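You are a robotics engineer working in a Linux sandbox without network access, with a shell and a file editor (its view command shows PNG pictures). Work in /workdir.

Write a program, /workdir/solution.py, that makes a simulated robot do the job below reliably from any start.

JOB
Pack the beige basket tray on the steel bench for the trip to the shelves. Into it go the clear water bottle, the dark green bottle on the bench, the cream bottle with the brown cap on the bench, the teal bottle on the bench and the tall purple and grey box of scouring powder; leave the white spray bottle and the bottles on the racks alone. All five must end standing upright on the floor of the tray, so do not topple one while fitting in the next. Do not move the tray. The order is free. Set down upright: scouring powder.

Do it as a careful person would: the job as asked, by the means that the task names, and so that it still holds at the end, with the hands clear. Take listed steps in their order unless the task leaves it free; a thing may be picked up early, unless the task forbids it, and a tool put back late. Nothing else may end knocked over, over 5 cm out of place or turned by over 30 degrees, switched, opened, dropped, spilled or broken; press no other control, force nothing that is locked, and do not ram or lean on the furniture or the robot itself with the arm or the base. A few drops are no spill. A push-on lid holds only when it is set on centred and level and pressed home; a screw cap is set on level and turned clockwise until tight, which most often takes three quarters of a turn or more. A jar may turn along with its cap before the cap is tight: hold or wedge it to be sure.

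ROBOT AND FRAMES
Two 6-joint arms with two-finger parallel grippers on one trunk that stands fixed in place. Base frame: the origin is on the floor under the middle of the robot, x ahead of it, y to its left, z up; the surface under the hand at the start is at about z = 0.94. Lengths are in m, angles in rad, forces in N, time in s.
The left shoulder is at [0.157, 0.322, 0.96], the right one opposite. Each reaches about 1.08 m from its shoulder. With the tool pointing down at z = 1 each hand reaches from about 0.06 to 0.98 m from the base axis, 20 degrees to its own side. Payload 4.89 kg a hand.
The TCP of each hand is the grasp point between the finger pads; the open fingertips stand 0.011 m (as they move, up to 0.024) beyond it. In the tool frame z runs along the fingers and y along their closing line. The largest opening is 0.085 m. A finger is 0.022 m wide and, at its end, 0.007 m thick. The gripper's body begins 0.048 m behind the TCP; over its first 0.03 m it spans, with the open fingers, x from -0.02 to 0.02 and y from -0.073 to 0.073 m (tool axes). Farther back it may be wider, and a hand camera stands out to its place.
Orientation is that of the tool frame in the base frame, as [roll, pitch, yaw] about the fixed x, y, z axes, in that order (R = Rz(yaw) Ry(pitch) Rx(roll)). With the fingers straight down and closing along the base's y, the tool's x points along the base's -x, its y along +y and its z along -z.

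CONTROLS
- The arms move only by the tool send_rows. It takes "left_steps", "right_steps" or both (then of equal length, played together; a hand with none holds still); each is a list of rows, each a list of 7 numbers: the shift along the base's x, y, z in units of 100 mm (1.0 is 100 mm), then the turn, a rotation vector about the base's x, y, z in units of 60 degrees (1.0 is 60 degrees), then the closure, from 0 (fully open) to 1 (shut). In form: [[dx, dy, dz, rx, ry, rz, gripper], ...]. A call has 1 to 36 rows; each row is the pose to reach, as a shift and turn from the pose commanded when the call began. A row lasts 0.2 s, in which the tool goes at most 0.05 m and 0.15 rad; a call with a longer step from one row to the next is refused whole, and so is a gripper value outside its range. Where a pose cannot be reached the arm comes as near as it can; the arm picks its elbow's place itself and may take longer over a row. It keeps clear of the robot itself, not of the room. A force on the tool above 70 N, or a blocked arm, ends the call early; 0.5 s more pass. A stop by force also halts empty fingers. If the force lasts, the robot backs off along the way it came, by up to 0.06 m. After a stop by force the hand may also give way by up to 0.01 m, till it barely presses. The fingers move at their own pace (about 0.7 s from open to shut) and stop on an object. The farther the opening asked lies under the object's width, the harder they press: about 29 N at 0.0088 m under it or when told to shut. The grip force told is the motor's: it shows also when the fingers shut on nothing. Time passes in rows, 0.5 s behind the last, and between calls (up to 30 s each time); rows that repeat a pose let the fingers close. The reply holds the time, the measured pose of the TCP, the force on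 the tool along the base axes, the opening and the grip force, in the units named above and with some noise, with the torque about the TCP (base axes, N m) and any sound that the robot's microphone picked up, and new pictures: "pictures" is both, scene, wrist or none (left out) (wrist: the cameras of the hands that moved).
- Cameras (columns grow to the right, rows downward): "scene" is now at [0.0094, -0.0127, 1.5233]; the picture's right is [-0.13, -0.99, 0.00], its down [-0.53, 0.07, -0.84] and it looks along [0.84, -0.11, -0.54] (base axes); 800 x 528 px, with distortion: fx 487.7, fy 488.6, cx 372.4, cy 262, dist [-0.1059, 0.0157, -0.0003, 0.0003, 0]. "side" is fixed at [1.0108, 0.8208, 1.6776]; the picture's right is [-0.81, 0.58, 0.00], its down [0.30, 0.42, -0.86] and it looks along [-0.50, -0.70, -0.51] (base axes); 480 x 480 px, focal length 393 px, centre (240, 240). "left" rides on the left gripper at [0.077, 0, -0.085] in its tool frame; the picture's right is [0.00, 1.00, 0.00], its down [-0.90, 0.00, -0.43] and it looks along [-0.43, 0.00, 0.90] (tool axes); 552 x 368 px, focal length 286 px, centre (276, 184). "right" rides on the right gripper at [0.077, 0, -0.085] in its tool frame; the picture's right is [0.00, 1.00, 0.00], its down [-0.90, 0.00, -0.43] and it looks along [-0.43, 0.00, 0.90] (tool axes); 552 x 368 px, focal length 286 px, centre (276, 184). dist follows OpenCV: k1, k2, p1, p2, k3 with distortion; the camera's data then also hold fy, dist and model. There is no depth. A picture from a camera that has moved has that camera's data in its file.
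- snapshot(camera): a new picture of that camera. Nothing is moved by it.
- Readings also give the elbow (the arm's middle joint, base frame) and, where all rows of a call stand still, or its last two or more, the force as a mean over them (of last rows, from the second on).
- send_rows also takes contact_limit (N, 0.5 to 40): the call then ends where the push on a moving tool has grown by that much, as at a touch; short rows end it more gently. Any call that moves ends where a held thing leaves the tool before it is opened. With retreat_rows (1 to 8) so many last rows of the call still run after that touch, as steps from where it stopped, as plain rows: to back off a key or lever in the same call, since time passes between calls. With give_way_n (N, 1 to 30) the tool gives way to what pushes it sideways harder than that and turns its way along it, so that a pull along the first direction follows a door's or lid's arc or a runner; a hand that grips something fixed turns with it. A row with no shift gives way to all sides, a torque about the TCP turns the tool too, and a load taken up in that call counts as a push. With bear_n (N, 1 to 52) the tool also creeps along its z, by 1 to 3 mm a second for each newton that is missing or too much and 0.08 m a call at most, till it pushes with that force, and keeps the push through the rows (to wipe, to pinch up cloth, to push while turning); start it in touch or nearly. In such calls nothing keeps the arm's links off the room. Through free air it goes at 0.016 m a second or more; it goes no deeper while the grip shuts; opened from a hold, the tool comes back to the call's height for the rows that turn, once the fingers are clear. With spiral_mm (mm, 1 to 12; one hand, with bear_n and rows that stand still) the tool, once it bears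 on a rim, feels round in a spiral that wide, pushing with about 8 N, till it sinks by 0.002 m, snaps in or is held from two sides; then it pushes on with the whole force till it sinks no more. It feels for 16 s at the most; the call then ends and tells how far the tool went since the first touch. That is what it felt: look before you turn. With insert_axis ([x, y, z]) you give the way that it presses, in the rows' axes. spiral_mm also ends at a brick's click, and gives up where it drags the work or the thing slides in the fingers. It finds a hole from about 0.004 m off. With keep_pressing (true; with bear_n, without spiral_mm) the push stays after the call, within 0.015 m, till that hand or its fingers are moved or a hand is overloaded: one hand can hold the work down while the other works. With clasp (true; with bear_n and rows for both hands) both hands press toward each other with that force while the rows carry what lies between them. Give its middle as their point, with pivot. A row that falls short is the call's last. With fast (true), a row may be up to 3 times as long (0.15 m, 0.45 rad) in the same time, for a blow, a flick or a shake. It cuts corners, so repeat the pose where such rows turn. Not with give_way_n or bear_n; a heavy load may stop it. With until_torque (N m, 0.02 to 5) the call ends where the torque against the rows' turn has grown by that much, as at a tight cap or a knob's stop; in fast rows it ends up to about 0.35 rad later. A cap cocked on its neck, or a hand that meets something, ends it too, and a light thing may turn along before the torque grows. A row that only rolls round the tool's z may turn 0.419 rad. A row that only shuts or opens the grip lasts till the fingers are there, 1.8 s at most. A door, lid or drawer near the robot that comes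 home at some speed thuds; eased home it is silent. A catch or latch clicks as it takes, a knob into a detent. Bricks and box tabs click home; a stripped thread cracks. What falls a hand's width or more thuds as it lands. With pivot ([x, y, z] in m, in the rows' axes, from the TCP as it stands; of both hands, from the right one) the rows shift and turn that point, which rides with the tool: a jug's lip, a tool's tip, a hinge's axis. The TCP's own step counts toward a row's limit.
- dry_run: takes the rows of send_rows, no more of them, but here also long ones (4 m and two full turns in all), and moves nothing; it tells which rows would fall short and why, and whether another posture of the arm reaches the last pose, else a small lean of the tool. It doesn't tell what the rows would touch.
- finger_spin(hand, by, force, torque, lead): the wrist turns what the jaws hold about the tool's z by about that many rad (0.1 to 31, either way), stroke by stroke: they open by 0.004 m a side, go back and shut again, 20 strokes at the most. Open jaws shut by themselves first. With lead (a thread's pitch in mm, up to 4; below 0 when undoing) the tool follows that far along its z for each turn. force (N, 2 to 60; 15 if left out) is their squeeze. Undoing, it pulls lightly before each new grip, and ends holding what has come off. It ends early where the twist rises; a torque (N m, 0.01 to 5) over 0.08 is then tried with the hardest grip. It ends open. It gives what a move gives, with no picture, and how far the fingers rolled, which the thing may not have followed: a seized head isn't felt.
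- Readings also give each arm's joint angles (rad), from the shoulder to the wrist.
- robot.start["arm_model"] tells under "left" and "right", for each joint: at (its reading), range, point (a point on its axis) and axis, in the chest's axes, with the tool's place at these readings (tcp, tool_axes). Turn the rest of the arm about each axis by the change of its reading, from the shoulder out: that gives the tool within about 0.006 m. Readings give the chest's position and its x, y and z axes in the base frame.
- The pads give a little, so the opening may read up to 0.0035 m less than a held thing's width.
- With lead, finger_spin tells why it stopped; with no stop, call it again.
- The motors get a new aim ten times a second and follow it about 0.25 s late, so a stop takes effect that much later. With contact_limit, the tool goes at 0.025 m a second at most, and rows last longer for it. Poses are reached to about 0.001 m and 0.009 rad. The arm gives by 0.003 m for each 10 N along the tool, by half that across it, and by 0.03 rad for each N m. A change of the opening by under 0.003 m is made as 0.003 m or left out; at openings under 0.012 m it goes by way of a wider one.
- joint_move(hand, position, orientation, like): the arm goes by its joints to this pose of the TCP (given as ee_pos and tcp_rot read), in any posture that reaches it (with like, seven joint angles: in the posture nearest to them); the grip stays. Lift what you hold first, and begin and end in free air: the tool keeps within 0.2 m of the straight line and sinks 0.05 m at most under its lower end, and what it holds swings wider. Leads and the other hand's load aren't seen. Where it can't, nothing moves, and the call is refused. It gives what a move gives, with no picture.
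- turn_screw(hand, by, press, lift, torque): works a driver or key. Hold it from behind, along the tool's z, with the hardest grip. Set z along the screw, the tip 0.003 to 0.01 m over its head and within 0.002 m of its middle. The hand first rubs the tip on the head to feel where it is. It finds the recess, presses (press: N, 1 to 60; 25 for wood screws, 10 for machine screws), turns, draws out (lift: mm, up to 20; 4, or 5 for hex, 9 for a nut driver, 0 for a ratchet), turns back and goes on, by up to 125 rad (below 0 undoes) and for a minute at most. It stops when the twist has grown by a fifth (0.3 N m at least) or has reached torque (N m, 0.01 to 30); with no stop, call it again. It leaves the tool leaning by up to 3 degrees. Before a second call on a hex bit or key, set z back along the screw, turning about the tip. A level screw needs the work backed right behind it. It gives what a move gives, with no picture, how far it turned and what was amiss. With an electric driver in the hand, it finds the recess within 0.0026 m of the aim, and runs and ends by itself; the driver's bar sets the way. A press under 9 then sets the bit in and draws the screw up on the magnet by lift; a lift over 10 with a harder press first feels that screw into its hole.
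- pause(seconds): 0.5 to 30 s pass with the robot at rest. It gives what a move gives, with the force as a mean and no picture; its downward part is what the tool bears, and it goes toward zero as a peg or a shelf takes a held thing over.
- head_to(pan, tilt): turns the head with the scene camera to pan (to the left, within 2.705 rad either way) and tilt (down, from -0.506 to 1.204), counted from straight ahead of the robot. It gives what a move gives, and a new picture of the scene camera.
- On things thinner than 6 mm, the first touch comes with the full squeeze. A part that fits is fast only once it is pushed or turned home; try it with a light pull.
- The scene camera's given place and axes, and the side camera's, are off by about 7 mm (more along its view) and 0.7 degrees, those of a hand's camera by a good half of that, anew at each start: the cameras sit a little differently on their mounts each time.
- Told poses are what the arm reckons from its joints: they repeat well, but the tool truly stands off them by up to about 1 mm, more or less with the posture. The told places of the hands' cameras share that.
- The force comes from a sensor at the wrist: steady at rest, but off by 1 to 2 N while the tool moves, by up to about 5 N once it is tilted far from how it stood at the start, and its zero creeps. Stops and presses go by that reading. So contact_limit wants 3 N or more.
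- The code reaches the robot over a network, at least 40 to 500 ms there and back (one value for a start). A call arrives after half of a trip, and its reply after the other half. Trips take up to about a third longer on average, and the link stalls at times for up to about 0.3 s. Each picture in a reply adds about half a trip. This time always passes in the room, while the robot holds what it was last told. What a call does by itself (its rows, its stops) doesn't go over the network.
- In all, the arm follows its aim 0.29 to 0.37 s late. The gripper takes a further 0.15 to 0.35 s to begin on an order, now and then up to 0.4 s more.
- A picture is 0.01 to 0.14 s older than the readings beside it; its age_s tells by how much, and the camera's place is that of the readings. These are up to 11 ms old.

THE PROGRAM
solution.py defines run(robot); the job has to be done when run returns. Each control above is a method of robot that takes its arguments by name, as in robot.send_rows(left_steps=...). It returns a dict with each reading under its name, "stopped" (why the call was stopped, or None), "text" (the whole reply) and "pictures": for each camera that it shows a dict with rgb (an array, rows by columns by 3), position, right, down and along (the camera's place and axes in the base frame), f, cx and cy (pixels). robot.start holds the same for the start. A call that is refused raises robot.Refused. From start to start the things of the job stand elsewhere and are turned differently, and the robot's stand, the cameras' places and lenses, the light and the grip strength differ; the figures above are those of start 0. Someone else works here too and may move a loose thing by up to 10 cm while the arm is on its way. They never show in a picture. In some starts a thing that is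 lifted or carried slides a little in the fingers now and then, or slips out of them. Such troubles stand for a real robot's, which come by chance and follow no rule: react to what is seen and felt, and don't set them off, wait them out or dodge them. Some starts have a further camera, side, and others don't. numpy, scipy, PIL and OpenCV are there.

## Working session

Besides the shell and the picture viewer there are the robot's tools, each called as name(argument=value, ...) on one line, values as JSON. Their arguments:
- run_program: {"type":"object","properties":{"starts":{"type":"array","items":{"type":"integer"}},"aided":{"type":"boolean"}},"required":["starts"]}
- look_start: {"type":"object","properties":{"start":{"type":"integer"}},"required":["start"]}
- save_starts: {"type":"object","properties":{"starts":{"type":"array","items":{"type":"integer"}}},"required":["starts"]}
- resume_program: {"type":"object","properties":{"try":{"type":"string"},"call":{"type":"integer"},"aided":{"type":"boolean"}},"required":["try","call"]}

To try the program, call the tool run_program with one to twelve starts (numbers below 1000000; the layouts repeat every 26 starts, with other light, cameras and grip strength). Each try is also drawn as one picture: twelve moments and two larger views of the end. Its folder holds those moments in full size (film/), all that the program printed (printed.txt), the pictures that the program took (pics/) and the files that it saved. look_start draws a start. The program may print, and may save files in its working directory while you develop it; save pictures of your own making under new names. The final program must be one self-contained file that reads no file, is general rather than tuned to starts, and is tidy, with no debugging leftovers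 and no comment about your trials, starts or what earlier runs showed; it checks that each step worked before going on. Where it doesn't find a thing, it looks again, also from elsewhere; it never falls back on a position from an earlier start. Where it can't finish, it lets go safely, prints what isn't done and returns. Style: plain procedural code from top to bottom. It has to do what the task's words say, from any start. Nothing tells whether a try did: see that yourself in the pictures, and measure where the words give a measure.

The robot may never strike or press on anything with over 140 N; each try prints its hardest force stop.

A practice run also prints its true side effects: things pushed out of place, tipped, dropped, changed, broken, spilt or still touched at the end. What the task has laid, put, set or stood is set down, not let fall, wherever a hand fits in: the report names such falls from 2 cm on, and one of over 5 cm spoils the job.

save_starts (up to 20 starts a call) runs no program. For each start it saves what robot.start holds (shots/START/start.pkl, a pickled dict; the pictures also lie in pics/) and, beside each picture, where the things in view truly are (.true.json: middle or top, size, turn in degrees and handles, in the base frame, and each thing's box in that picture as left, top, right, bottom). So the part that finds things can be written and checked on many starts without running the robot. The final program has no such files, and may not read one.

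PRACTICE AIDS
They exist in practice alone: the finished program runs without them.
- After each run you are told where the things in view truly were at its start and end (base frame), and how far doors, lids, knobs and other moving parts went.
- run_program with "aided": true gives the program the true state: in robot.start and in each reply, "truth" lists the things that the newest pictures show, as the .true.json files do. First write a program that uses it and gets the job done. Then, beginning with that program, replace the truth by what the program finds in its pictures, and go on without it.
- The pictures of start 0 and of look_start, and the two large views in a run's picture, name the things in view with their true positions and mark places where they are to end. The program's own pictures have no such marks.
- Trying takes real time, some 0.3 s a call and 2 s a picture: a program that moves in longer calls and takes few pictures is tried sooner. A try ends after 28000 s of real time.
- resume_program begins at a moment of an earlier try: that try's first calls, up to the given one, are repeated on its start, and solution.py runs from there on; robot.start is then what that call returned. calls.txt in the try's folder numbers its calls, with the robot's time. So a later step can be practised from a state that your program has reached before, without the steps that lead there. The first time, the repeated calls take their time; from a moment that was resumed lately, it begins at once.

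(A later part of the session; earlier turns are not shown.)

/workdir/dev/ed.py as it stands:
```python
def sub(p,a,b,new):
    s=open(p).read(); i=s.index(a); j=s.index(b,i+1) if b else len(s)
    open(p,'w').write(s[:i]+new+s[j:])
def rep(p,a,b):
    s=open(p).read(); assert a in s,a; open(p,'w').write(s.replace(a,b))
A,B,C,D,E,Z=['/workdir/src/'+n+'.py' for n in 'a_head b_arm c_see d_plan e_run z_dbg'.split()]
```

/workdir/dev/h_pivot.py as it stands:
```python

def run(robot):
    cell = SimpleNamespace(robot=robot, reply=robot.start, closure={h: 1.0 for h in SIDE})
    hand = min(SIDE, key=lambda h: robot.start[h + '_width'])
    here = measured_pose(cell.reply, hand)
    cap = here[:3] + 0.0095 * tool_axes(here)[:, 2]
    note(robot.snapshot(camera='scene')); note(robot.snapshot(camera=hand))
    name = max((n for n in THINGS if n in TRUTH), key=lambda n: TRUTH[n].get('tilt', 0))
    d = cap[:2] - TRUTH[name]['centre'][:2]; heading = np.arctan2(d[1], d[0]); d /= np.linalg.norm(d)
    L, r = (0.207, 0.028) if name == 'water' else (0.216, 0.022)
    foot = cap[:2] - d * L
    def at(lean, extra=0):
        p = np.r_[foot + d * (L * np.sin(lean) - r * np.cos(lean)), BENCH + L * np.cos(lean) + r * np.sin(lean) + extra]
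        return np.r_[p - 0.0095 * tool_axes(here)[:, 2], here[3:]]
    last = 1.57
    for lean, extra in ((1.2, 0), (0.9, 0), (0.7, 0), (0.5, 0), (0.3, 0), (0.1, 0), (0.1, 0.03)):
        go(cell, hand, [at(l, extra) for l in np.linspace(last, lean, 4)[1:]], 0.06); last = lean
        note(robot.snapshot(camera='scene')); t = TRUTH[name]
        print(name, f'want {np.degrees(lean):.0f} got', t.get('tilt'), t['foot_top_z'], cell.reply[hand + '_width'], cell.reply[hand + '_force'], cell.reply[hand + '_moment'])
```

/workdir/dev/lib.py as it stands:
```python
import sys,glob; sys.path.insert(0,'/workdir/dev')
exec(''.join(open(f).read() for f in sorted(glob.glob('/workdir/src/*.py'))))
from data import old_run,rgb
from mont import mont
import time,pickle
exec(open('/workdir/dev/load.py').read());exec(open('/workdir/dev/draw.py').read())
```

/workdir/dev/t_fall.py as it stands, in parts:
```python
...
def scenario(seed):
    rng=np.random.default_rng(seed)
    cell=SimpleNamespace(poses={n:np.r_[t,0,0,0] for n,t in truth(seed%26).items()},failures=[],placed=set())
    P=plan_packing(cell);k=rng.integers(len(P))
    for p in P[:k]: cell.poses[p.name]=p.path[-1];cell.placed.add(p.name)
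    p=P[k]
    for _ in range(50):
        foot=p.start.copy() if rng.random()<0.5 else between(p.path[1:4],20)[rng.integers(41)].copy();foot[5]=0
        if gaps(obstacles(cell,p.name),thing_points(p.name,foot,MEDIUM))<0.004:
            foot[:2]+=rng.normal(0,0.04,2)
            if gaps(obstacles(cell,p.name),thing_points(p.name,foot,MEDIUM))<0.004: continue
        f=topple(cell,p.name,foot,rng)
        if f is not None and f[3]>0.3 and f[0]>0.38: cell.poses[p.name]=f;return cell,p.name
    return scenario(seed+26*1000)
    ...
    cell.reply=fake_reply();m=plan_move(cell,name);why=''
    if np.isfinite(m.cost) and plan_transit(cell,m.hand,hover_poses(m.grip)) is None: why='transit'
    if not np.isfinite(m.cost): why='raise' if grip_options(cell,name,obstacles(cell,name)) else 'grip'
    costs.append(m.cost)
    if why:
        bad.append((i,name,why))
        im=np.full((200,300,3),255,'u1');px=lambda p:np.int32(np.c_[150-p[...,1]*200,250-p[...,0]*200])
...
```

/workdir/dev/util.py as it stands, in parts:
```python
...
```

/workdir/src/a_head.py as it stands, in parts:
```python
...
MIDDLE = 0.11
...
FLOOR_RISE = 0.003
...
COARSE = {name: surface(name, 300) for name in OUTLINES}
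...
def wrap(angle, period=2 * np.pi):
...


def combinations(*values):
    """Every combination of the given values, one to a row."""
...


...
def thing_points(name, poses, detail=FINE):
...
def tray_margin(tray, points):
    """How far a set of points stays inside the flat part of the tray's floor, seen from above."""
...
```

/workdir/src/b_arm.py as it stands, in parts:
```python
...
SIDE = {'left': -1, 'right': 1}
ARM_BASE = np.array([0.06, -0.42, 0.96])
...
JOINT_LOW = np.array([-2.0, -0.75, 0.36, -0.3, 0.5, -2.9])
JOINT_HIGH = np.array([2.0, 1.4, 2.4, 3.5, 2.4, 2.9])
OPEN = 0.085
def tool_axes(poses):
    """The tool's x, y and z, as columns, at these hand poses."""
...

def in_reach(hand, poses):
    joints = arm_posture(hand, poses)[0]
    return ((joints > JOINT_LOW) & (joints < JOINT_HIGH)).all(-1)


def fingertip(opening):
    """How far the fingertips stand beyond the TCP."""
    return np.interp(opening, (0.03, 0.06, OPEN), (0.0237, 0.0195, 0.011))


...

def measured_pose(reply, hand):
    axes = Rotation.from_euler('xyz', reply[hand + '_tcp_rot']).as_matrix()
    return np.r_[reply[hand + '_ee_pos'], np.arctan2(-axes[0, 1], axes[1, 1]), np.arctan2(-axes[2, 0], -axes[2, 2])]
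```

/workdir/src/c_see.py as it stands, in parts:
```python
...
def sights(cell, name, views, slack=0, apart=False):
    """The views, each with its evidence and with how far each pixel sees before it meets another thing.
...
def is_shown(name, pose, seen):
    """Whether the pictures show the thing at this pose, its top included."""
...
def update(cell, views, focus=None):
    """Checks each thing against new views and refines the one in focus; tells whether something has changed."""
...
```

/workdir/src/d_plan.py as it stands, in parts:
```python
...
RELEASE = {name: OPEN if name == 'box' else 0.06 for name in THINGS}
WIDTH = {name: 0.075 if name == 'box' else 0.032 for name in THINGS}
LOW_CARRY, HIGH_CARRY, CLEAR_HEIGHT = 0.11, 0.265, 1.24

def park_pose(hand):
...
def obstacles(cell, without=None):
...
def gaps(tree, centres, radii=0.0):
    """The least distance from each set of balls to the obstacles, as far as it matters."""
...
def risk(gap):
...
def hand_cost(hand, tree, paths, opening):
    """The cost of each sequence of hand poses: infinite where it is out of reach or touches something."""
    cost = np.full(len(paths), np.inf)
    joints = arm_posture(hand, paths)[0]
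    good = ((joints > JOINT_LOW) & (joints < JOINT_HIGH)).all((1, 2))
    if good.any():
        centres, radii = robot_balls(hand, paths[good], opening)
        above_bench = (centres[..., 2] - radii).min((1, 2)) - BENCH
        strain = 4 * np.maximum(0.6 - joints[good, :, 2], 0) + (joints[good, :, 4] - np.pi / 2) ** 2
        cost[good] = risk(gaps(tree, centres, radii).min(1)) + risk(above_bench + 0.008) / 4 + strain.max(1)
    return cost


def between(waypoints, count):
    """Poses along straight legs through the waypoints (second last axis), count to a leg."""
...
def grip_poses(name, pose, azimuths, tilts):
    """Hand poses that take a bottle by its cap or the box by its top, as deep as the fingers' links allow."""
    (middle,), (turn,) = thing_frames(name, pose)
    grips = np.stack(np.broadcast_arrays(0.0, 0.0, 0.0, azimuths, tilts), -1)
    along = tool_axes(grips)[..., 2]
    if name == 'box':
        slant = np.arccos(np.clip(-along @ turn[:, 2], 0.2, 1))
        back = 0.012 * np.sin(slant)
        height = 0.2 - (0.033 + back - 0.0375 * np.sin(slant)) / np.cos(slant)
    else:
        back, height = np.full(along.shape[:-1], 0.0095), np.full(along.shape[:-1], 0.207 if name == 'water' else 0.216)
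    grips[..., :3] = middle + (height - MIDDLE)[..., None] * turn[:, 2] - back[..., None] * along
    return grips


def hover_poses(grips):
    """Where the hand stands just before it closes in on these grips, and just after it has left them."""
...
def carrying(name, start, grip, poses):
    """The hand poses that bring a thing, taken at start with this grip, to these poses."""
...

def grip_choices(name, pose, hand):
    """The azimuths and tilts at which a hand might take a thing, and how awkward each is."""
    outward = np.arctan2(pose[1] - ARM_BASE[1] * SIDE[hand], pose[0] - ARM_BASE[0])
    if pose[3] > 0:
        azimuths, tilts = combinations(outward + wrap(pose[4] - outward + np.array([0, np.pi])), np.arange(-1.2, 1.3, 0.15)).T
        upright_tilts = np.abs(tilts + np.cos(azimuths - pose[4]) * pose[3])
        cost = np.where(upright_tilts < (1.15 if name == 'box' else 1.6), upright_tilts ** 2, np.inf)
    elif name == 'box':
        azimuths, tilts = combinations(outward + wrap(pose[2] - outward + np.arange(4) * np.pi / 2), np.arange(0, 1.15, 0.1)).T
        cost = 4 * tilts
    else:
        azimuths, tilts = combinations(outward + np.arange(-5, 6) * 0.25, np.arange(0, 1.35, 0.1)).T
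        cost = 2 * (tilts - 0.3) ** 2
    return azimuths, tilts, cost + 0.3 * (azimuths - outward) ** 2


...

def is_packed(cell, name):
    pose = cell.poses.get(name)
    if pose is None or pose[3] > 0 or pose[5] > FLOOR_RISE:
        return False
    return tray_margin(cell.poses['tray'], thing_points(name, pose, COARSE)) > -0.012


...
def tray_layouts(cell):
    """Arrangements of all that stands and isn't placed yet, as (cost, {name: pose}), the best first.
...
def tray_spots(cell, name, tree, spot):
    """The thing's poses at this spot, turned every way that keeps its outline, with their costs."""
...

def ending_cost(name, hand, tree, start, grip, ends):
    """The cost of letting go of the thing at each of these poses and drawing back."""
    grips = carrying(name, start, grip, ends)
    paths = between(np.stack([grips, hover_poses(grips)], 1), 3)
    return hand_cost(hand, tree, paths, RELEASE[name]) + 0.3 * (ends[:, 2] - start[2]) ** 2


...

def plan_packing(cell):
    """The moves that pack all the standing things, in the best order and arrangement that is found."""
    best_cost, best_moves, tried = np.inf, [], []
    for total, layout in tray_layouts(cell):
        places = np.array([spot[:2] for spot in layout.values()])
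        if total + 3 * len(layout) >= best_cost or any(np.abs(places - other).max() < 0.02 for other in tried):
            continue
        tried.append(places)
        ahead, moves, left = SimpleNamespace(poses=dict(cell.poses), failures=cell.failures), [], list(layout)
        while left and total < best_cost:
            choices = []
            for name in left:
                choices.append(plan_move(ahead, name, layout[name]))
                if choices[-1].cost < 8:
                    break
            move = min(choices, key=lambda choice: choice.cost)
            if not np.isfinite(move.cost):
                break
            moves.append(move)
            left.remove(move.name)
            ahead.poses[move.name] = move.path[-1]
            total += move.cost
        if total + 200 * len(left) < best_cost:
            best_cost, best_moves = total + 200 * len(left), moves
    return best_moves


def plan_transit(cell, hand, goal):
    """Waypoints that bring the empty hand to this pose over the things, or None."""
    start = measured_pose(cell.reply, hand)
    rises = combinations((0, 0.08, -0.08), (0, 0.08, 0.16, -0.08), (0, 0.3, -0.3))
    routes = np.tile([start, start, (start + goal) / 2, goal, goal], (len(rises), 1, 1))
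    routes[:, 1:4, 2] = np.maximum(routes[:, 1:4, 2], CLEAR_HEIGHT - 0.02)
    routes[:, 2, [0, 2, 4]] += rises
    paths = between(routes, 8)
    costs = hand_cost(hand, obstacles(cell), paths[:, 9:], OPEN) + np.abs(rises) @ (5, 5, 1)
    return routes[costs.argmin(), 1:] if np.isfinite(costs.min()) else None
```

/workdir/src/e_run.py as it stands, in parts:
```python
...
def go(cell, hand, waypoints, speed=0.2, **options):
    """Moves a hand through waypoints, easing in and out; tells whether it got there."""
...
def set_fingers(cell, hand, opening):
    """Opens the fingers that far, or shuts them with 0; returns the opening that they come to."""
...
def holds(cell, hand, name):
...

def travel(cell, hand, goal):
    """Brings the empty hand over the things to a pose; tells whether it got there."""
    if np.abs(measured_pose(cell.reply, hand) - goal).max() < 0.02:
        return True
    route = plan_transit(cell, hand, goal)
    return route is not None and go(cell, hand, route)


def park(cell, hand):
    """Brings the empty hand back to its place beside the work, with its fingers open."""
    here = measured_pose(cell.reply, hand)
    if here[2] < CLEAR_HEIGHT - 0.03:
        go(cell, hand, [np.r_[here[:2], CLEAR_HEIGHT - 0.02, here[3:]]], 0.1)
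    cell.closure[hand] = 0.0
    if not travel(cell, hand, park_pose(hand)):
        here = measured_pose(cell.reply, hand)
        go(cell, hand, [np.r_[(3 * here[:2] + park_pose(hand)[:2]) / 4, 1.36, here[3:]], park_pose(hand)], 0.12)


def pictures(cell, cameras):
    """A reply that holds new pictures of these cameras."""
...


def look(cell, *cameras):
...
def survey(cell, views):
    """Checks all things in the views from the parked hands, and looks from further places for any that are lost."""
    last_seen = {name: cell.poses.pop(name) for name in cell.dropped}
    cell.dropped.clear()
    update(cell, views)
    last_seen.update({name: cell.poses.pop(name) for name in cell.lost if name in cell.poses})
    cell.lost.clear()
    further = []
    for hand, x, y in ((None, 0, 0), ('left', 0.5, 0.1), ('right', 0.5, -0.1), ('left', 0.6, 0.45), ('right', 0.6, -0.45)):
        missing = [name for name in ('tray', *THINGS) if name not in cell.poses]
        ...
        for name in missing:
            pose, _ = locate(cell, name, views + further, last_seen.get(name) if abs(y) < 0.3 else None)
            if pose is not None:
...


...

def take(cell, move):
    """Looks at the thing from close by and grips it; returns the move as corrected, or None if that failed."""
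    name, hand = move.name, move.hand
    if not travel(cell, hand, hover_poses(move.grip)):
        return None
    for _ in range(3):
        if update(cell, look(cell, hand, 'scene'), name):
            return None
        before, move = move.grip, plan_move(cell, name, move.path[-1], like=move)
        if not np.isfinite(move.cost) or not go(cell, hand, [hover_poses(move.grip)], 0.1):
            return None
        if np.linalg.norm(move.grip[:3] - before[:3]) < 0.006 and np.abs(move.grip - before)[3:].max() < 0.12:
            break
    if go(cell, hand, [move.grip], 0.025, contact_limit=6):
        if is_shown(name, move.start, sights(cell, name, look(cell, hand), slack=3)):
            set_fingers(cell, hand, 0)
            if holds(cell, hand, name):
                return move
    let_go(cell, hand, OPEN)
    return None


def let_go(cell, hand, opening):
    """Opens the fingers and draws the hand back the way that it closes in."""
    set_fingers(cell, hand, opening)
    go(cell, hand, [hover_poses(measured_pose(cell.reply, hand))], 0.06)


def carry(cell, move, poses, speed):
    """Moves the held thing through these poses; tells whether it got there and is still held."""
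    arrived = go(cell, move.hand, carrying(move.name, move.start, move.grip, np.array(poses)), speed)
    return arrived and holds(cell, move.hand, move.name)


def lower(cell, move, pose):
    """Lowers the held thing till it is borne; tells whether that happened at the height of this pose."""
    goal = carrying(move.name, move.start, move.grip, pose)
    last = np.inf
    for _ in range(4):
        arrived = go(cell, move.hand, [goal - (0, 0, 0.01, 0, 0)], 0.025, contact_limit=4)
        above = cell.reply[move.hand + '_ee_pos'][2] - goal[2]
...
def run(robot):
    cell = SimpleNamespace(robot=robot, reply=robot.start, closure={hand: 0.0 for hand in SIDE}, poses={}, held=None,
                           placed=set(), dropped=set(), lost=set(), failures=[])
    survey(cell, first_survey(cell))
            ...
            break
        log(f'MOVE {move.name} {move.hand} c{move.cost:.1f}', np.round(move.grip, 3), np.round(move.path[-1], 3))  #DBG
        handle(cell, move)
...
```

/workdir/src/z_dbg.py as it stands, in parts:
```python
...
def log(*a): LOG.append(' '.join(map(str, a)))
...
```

resume_program(try="runs/011_start132", call=93, aided=true)

```text
start 132: the program ran to its end; ended at 231 s after 16 calls; force stops 0; side effects: spare toilet cleaner/cap is still touched; spare toilet cleaner does not stay where it was left; picture: runs/013_start132/film.png
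truly, at the start (base frame, m): scouring powder box middle [0.831, 0.303, 1.04], turned -114.0 degrees; beige tray top [0.601, 0.0, 0.943], turned -107.0 degrees; tile cleaner bottle middle [0.876, -0.159, 1.051], turned 26.0 degrees; toilet cleaner bottle middle [0.793, -0.357, 1.051], turned -100.0 degrees; floor cleaner bottle middle [0.591, -0.279, 1.051], turned 102.0 degrees; water bottle middle [0.565, 0.36, 1.046], turned -129.0 degrees; bottle cap middle [0.591, -0.279, 1.156], turned 102.0 degrees; lid middle [0.565, 0.36, 1.15], turned -129.0 degrees; basket tray middle [0.601, 0.0, 0.978], turned -107.0 degrees
truly, at the end (base frame, m): scouring powder box middle [0.686, 0.068, 1.043], turned 161.0 degrees; beige tray top [0.601, 0.0, 0.943], turned -107.0 degrees; tile cleaner bottle middle [0.639, -0.021, 1.054], turned -25.0 degrees; toilet cleaner bottle middle [0.866, -0.33, 1.091], turned -104.0 degrees; floor cleaner bottle middle [0.516, -0.062, 1.054], turned 84.0 degrees; water bottle middle [0.565, 0.36, 1.046], turned -129.0 degrees; bottle cap middle [0.823, -0.33, 1.187], turned -104.0 degrees; lid middle [0.565, 0.36, 1.15], turned -129.0 degrees; bottle cap middle [0.639, -0.021, 1.159], turned -25.0 degrees; printer switch middle [1.123, -0.245, 1.019], turned to 8.0 degrees (shut 8.0, open -8.0); microfibre cloth middle [0.826, -0.631, 0.958], its own corners [[0.862, -0.512, 0.944], [0.92, -0.659, 0.943], [0.76, -0.702, 0.943], [0.773, -0.608, 0.972]], 33% lying open; print key middle [1.123, -0.18, 1.021], slid to -0.0 (shut 0.0, open 0.003); rubber stamp middle [1.1, -0.485, 0.979], turned -80.0 degrees; bottle cap middle [0.516, -0.062, 1.159], turned 84.0 degrees; label printer middle [1.153, -0.21, 0.977], turned -90.0 degrees
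truly, parts that move: print key slides from 0 (shut) to 3 (open) mm: -0 at the start, -0 to -0 on the way, -0 at the end; printer switch turns from 8 (shut) to -8 (open) degrees: 8 at the start, 8 to 8 on the way, 8 at the end; price checker switch turns from 8 (shut) to -8 (open) degrees: 8 at the start, 8 to 8 on the way, 8 at the end; printer lid turns from 0 (shut) to 100 (open) degrees: -0 at the start, -0 to -0 on the way, -0 at the end; top drawer unit drawer slides from 0 (shut) to 465 (open) mm: 0 at the start, 0 to 0 on the way, 0 at the end
teal want 69 got 69 [0.935, 1.064] 0.0323 [2.7, -1.3, -3.9] [0.09, 0.57, 0.08]
teal want 52 got 51 [0.933, 1.117] 0.0323 [2.2, -1.7, -3.1] [0.03, 0.55, 0.02]
teal want 40 got 39 [0.931, 1.144] 0.0321 [2.5, -1.2, -3.3] [0.03, 0.6, 0.05]
teal want 29 got 28 [0.931, 1.162] 0.0321 [2.4, -0.6, -4.6] [0.07, 0.59, 0.08]
teal want 17 got 25 [0.942, 1.174] 0.0321 [2.5, -0.8, -5.5] [0.1, 0.64, 0.09]
teal want 6 got 25 [0.946, 1.179] 0.0321 [1.9, -0.9, -5.1] [0.11, 0.61, 0.1]
teal want 6 got 24 [0.975, 1.207] 0.0321 [2.1, -0.9, -5.3] [0.13, 0.62, 0.09]
```

resume_program(try="runs/011_start131", call=164, aided=true)

```text
start 131: the program ran to its end; ended at 371 s after 16 calls; force stops 0; side effects: water/cap is still touched; water does not stay where it was left; picture: runs/014_start131/film.png
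truly, at the start (base frame, m): scouring powder box middle [0.74, 0.391, 1.04], turned -65.0 degrees; beige tray top [0.541, -0.099, 0.943], turned -49.0 degrees; tile cleaner bottle middle [0.933, 0.081, 1.051], turned 82.0 degrees; toilet cleaner bottle middle [0.915, -0.434, 1.051], turned -109.0 degrees; floor cleaner bottle middle [0.498, -0.427, 1.051], turned -135.0 degrees; water bottle middle [0.47, 0.336, 1.046], turned -127.0 degrees; lid middle [0.47, 0.336, 1.15], turned -127.0 degrees; bottle cap middle [0.498, -0.427, 1.156], turned -135.0 degrees; basket tray middle [0.541, -0.099, 0.978], turned -49.0 degrees
truly, at the end (base frame, m): scouring powder box middle [0.547, -0.016, 1.043], turned -50.0 degrees; beige tray top [0.541, -0.099, 0.943], turned -49.0 degrees; tile cleaner bottle middle [0.645, -0.109, 1.054], turned 137.0 degrees; toilet cleaner bottle middle [0.587, -0.197, 1.054], turned -130.0 degrees; floor cleaner bottle middle [0.493, -0.159, 1.054], turned -69.0 degrees; water bottle middle [0.605, 0.372, 1.086], turned 35.0 degrees; lid middle [0.556, 0.386, 1.176], turned 35.0 degrees; bottle cap middle [0.493, -0.159, 1.159], turned -69.0 degrees; bottle cap middle [0.587, -0.197, 1.159], turned -130.0 degrees; top drawer unit drawer middle [0.625, 0.32, 0.753], slid to 0.0 (shut 0.0, open 0.465)
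truly, parts that move: top drawer unit drawer slides from 0 (shut) to 465 (open) mm: 0 at the start, 0 to 0 on the way, 0 at the end
water want 69 got 70 [0.927, 1.082] 0.0312 [-0.1, -0.4, -2.7] [0.12, 0.32, -0.02]
water want 52 got 53 [0.927, 1.127] 0.0312 [0.0, 0.0, -2.8] [0.01, 0.31, -0.04]
water want 40 got 43 [0.928, 1.146] 0.0312 [0.2, 0.0, -3.4] [0.08, 0.33, -0.01]
water want 29 got 32 [0.93, 1.158] 0.0312 [0.5, 0.1, -4.7] [0.04, 0.35, 0.01]
water want 17 got 31 [0.94, 1.169] 0.0312 [0.2, -0.1, -4.7] [0.04, 0.3, -0.01]
water want 6 got 30 [0.941, 1.171] 0.0312 [0.7, -0.1, -4.6] [0.07, 0.37, 0.01]
water want 6 got 30 [0.971, 1.201] 0.0312 [0.7, -0.1, -4.9] [0.07, 0.36, -0.02]
```

```bash
cd /workdir && python3 - <<'EOF'
exec(open('dev/ed.py').read())
sub(B,"def in_reach(","def fingertip(",'''def outward(hand, places):
    """The azimuth from the arm's base to these places."""
    return np.arctan2(places[..., 1] - ARM_BASE[1] * SIDE[hand], places[..., 0] - ARM_BASE[0])


''')
sub(B,"def measured_pose(",None,'''def measured_pose(reply, hand):
    place, axes = np.array(reply[hand + '_ee_pos']), Rotation.from_euler('xyz', reply[hand + '_tcp_rot']).as_matrix()
    azimuth = outward(hand, place) + wrap(np.arctan2(-axes[0, 1], axes[1, 1]) - outward(hand, place))
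    return np.r_[place, azimuth, np.arctan2(-axes[2, 0], -axes[2, 2])]


''')
rep(D,"LOW_CARRY, HIGH_CARRY, CLEAR_HEIGHT = 0.11, 0.265, 1.24","LOW_CARRY, HIGH_CARRY, CLEAR_HEIGHT = 0.105, 0.265, 1.22\nCAP_AHEAD = 0.0095\nSWING_LEAN = 0.85")
rep(D,"    good = ((joints > JOINT_LOW) & (joints < JOINT_HIGH)).all((1, 2))\n","    good = ((joints > JOINT_LOW) & (joints < JOINT_HIGH)).all((1, 2)) & (np.abs(paths[..., 3] - outward(hand, paths)) < 3).all(1)\n")
rep(D,"np.full(along.shape[:-1], 0.0095)","np.full(along.shape[:-1], CAP_AHEAD)")
sub(D,"def grip_choices(","def is_packed(",'''def grip_opening(name, pose):
    """How wide the fingers close in on a thing; there is less room round a fallen one."""
    return RELEASE[name] if pose[3] > 0 else OPEN


def grip_choices(name, pose, hand):
    """The azimuths and tilts at which a hand might take a thing, and how awkward each is."""
    ahead = outward(hand, pose)
    if pose[3] > 0:
        azimuths, tilts = combinations(ahead + wrap(pose[4] - ahead + np.array([0, np.pi])), np.arange(-1.2, 1.3, 0.12)).T
        slants = np.abs(tilts + np.cos(azimuths - pose[4]) * pose[3])
        cost = np.where(slants < {'box': 1.15, 'water': 2.3}.get(name, 2.1), 0.5 * slants ** 2, np.inf)
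    elif name == 'box':
        azimuths, tilts = combinations(ahead + wrap(pose[2] - ahead + np.arange(4) * np.pi / 2), np.arange(0, 1.15, 0.1)).T
        cost = 4 * tilts
    else:
        azimuths, tilts = combinations(ahead + np.arange(-5, 6) * 0.25, np.arange(0, 1.35, 0.1)).T
        cost = 2 * (tilts - 0.3) ** 2
    return azimuths, tilts, cost + 0.3 * (azimuths - ahead) ** 2


def grip_options(cell, name, tree, like=None):
    """The usable grips of a thing as (cost, hand, hand pose), the best first; like keeps them near a move's grip."""
    pose, options = cell.poses[name], []
    for hand in [like.hand] if like else SIDE:
        azimuths, tilts, cost = grip_choices(name, pose, hand)
        grips = grip_poses(name, pose, azimuths, tilts)
        if like:
            change = np.abs(grips[:, 3:] - like.hands[0, 3:]).max(1)
            cost += np.where(change < 0.3, 30 * change, np.inf)
        for failed in cell.failures:
            if (failed.name, failed.hand) == (name, hand):
                cost += np.where(np.abs(grips[:, 3:] - failed.hands[0, 3:]).max(1) < 0.3, 4, 1)
        ways = np.stack([hover_poses(grips), grips] + [grips + (0, 0, LOW_CARRY, 0, 0)] * (pose[3] == 0), 1)
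        cost += hand_cost(hand, tree, between(ways, 4), grip_opening(name, pose))
        options += [(c, hand, grip) for c, grip in zip(cost, grips) if np.isfinite(c)]
    return sorted(options, key=lambda option: option[0])


''')
sub(D,"def ending_cost(","def plan_packing(",'''def ending_cost(name, hand, tree, grips):
    """The cost of letting go of a thing at each of these hand poses and drawing back."""
    return hand_cost(hand, tree, between(np.stack([grips, hover_poses(grips)], 1), 3), RELEASE[name])


def route_cost(name, hand, tree, paths, hands):
    """The cost of moving the held thing along each of these paths."""
    cost = hand_cost(hand, tree, hands, WIDTH[name])
    good = np.isfinite(cost)
    if good.any():
        cost[good] += risk(gaps(tree, thing_points(name, paths[good], COARSE)[..., ::3, :]).min(1) - 0.003)
    return cost + 2 * np.linalg.norm(np.diff(paths[..., :2], axis=1), axis=-1).sum(1)


def plan_carry(name, hand, tree, start, grip, spots, spot_costs):
    """The best way to the tray as (cost, the thing's poses, the hand's): up, across or round the others, and down."""
    costs = spot_costs + ending_cost(name, hand, tree, carrying(name, start, grip, spots)) + 0.3 * (spots[:, 2] - start[2]) ** 2
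    steps = np.arange(-3, 4) * 0.05
    detours = np.vstack([combinations(steps, steps, LOW_CARRY), combinations(steps[1::2], steps[1::2], HIGH_CARRY)])
    best = (np.inf, None, None)
    for k in np.argsort(costs)[:2]:
        if costs[k] + 1 >= best[0]:
            break
        routes = np.tile([start, start, (start + spots[k]) / 2, spots[k], spots[k]], (len(detours), 1, 1))
        routes[:, 2, :2] += detours[:, :2]
        routes[:, 1:4, 5] = detours[:, 2:]
        low, high = min(start[0], spots[k, 0], 0.45) - 0.001, max(start[0], spots[k, 0], 0.9)
        routes = routes[(routes[:, 2, 0] >= low) & (routes[:, 2, 0] <= high)]
        hands = carrying(name, start, grip, routes)
        cost = costs[k] + 5 * (routes[:, 1, 5] > LOW_CARRY) \\
            + route_cost(name, hand, tree, between(routes[:, 1:4], 9), between(hands[:, 1:4], 9))
        if cost.min() < best[0]:
            best = (cost.min(), routes[cost.argmin()], hands[cost.argmin()])
    return best


def swung(hands, swings):
    """The hand poses after they have tilted that much further about the cap that they hold."""
    poses = hands + swings[..., None] * (0, 0, 0, 0, 1)
    poses[..., :3] += CAP_AHEAD * (tool_axes(hands) - tool_axes(poses))[..., 2]
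    return poses


def plan_raise(cell, name, hand, tree, grip):
    """The best way to stand a fallen thing up on its foot, as (cost, the thing's poses, the hand's).

    While a bottle leans far, its weight swings it between the pads, so the hand need not turn all the way with it."""
    start = cell.poses[name]
    ahead = np.array([np.cos(start[4]), np.sin(start[4])])
    along, aside, turn = combinations(np.arange(-0.15, 0.14, 0.035), (-0.06, 0, 0.06), np.arange(-3, 4) * 0.45).T
    ends = np.c_[start[:2] + along[:, None] * ahead + aside[:, None] * (-ahead[1], ahead[0]),
                 start[2] + turn, 0 * turn, start[4] + turn, 0 * turn]
    points = thing_points(name, ends, COARSE)
    ends[tray_margin(cell.poses['tray'], points) > 0, 5] = FLOOR_RISE
    costs = risk(gaps(tree, points[:, ::2])) + 12 * np.hypot(along + MIDDLE * np.sin(start[3]), aside) + turn ** 2
    costs += 100 * (np.maximum(0.42 - ends[:, 0], 0) + np.maximum(ends[:, 0] - 0.98, 0))
    choice, swings = combinations(np.arange(len(ends)), np.arange(5) * 0.45 if name != 'box' and start[3] > 1.05 else 0).T
    choice, swings = choice.astype(int), -np.cos(grip[3] - start[4]) * swings
    costs = costs[choice] + np.abs(swings) + ending_cost(name, hand, tree, swung(carrying(name, start, grip, ends)[choice], swings))
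    order = np.argsort(costs)[:60]
    shares = np.linspace(0, 1, 13)[:, None] ** (2, 2, 3, 1, 3, 1)
    paths = start + (ends[choice[order], None] - start) * shares
    swung_shares = np.minimum((start[3] - paths[..., 3]) / max(start[3] - SWING_LEAN, 0.01), 1)
    paths = np.concatenate([paths[:, :1], paths[:, 1:] + (0, 0, 0, 0, 0, 0.002), paths[:, -1:]], 1)
    hands = swung(carrying(name, start, grip, paths), swings[order, None] * swung_shares[:, np.r_[:13, 12]])
    costs = costs[order] + route_cost(name, hand, tree, paths[:, 4:], hands[:, 4:]) + hand_cost(hand, tree, hands[:, :4], WIDTH[name])
    return costs.min(), paths[costs.argmin()], hands[costs.argmin()]


def plan_transit(hand, tree, start, goal):
    """Waypoints that bring the empty hand over the things from one pose to another, or None."""
    changes = combinations((0, 0.1, -0.1), (0, 0.08, 0.16, -0.08), (0, 0.35, -0.35), (0, 0.7, 1.4))
    routes = np.tile([start, start, (start + goal) / 2, goal, goal], (len(changes), 1, 1))
    rises = np.maximum(CLEAR_HEIGHT - routes[:, 1:4, 2:3], 0)
    routes[:, 1:4, 2:3] += rises
    routes[:, 1:4, :2] += (ARM_BASE[:2] * (1, SIDE[hand]) - routes[:, 1:4, :2]) * rises * changes[:, 3, None, None]
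    routes[:, 2, [0, 2, 4]] += changes[:, :3]
    costs = hand_cost(hand, tree, between(routes, 8)[:, 4:], OPEN) + np.abs(changes) @ (5, 5, 1, 1)
    return routes[costs.argmin(), 1:] if np.isfinite(costs.min()) else None


def plan_move(cell, name, spot=None, like=None, held=None):
    """The best way to handle a thing next: into the tray if it stands, onto its foot if it doesn't.

    held is the hand and its pose if the thing is gripped already."""
    tree, start = obstacles(cell, name), cell.poses[name]
    options = [(0, *held)] if held else grip_options(cell, name, tree, like)
    spots = tray_spots(cell, name, tree, spot) if start[3] == 0 else None
    best, tried = SimpleNamespace(cost=np.inf), []
    for cost, hand, grip in options:
        if cost + 1.5 >= best.cost or len(tried) >= (8 if np.isfinite(best.cost) else 25):
            break
        if not like and any(h == hand and np.abs(g[3:] - grip[3:]).max() < (0.26 if spots else 0.13) for h, g in tried):
            continue
        tried.append((hand, grip))
        more, path, hands = plan_carry(name, hand, tree, start, grip, *spots) if spots else plan_raise(cell, name, hand, tree, grip)
        if cost + more < best.cost and (like or held or plan_transit(hand, tree, park_pose(hand), hover_poses(grip)) is not None):
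            best = SimpleNamespace(cost=cost + more, name=name, hand=hand, path=path, hands=hands)
    return best


''')
s=open(D).read(); i=s.rindex("\n\ndef plan_transit(cell"); open(D,'w').write(s[:i])

sub(E,"def travel(","def pictures(",'''def travel(cell, hand, goal):
    """Brings the empty hand over the things to a pose; tells whether it got there."""
    here = measured_pose(cell.reply, hand)
    if np.abs(here - goal).max() < 0.02:
        return True
    route = plan_transit(hand, obstacles(cell), here, goal)
    return route is not None and go(cell, hand, route)


def park(cell, hand):
    """Brings the empty hand back to its place beside the work, with its fingers open."""
    cell.closure[hand] = 0.0
    if not travel(cell, hand, park_pose(hand)):
        here = measured_pose(cell.reply, hand)
        go(cell, hand, [np.r_[here[:2], max(here[2], CLEAR_HEIGHT), here[3:]]], 0.08)
        go(cell, hand, [np.r_[(3 * here[:2] + park_pose(hand)[:2]) / 4, 1.36, here[3:]]], 0.12)
        go(cell, hand, [park_pose(hand)], 0.12)


''')
sub(E,"    last_seen = {name: cell.poses.pop","    further = []",'''    update(cell, views)
    for name in cell.lost:
        cell.last_seen[name] = cell.poses.pop(name)
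    cell.lost.clear()
''')
rep(E,"last_seen.get(name) if","cell.last_seen.get(name) if")
sub(E,"def take(","def run(",'''def take(cell, move):
    """Looks at the thing from close by and grips it; returns the move as corrected, or None if that failed."""
    name, hand = move.name, move.hand
    if not travel(cell, hand, hover_poses(move.hands[0])):
        return None
    for _ in range(3):
        if update(cell, look(cell, hand, 'scene'), name):
            return None
        before, move = move.hands[0], plan_move(cell, name, move.path[-1], like=move)
        if not np.isfinite(move.cost) or not go(cell, hand, [hover_poses(move.hands[0])], 0.1):
            return None
        if (np.abs(move.hands[0] - before) < (0.005, 0.005, 0.005, 0.12, 0.13)).all():
            break
    opening = grip_opening(name, move.path[0])
    if opening < OPEN:
        set_fingers(cell, hand, opening)
    if go(cell, hand, move.hands[:1], 0.025, contact_limit=6):
        if is_shown(name, move.path[0], sights(cell, name, look(cell, hand), slack=3)):
            set_fingers(cell, hand, 0)
            if holds(cell, hand, name):
                return move
    let_go(cell, hand, opening)
    return None


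def let_go(cell, hand, opening):
    """Opens the fingers and draws the hand back the way that it closes in."""
    set_fingers(cell, hand, opening)
    go(cell, hand, [hover_poses(measured_pose(cell.reply, hand))], 0.06)


def carry(cell, move, hands, speed):
    """Moves the hand through these poses, noting its trail; tells whether it got there and still holds the thing."""
    route = between(np.vstack([measured_pose(cell.reply, move.hand), hands]), 5)
    arrived = go(cell, move.hand, hands, speed)
    cell.trail.extend(route[:np.linalg.norm(route - measured_pose(cell.reply, move.hand), axis=1).argmin() + 1])
    return arrived and holds(cell, move.hand, move.name)


def lower(cell, move, goal):
    """Lowers the held thing till it is borne; tells whether that happened with the hand at about this pose."""
    last = np.inf
    for _ in range(4):
        arrived = go(cell, move.hand, [goal - (0, 0, 0.01, 0, 0)], 0.025, contact_limit=4)
        above = cell.reply[move.hand + '_ee_pos'][2] - goal[2]
        if not holds(cell, move.hand, move.name):
            return False
        if arrived or above < 0.006 or last - above < 0.003:
            return above < 0.035
        last = above
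    return False


def unchanged(cell, move, pose):
    """Looks round with the thing held at this pose; tells whether all else is still as it was."""
    cell.poses[move.name] = pose
    return not update(cell, look(cell, move.hand, 'scene'))


def bring(cell, move):
    """Takes the gripped thing along its way and sets it down; returns its pose then, or None if that failed."""
    name, hand = move.name, move.hand
    if move.path[0, 3] > 0:
        return move.path[-1] if carry(cell, move, move.hands[1:-1], 0.06) and lower(cell, move, move.hands[-1]) else None
    for _ in range(4):
        if not carry(cell, move, move.hands[1:2], 0.05):
            return None
        if unchanged(cell, move, move.path[1]):
            if not carry(cell, move, move.hands[2:4], 0.1):
                return None
            if unchanged(cell, move, move.path[3]):
                if lower(cell, move, move.hands[4]):
                    cell.placed.add(name)
                    return move.path[4]
                if not carry(cell, move, move.hands[3:4], 0.05):
                    return None
                update(cell, look(cell, hand, 'scene'), 'tray')
        held = (hand, carrying(name, move.path[0], move.hands[0], cell.poses[name]))
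        move = min((plan_move(cell, name, layout[name], held=held) for _, layout in tray_layouts(cell)[:4]), key=lambda m: m.cost)
        if not np.isfinite(move.cost):
            return None
    return None


def handle(cell, planned):
    """Does one move from the grip to the release, and leaves the hand empty whatever happens."""
    name, hand = planned.name, planned.hand
    move = take(cell, planned)
    if move is None:
        cell.failures.append(planned)
        return
    cell.held, cell.trail = name, []
    cell.placed.discard(name)
    cell.poses[name] = bring(cell, move)
    cell.held = None
    log('  handled', name, cell.poses[name] is not None)  #DBG
    if cell.poses[name] is None:
        del cell.poses[name]
        if set_fingers(cell, hand, 0) > 0.01:
            cell.failures.append(planned)
            way_back = [pose for pose in cell.trail[::-1] if pose[2] > move.hands[0, 2] + 0.02]
            if not way_back or carry(cell, move, way_back, 0.08) or holds(cell, hand, name):
                lower(cell, move, np.r_[measured_pose(cell.reply, hand)[:2], move.hands[0, 2], measured_pose(cell.reply, hand)[3:]])
        cell.last_seen[name] = measured_pose(cell.reply, hand)
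    if cell.reply[hand + '_width'] > 0.01:
        let_go(cell, hand, RELEASE[name])


''')
rep(E,"placed=set(), dropped=set(), lost=set(), failures=[])","trail=[], placed=set(), lost=set(), last_seen={}, failures=[])")
rep(E,"np.round(move.grip, 3), np.round(move.path[-1], 3))","np.round(move.hands[0], 3), np.round(move.path[-1], 3), np.round(move.hands[-1, 4], 2))")
rep('dev/t_fall.py',"    if np.isfinite(m.cost) and plan_transit(cell,m.hand,hover_poses(m.grip)) is None: why='transit'\n","")
rep('dev/t_fall.py',"p.start.copy()","p.path[0].copy()")
rep('dev/t_fall.py',"bad.append((i,name,why))","bad.append(f'{i}{name[0]}{why[0]}')")
EOF
export OMP_NUM_THREADS=1 OPENBLAS_NUM_THREADS=1; python3 dev/t_fall.py test
```

```text
Traceback (most recent call last):
  File "/workdir/dev/t_fall.py", line 36, in <module>
    cell.reply=fake_reply();m=plan_move(cell,name);why=''
                              ~~~~~~~~~^^^^^^^^^^^
  File "<string>", line 825, in plan_move
  File "<string>", line 670, in grip_options
TypeError: can't multiply sequence by non-int of type 'numpy.bool'
```

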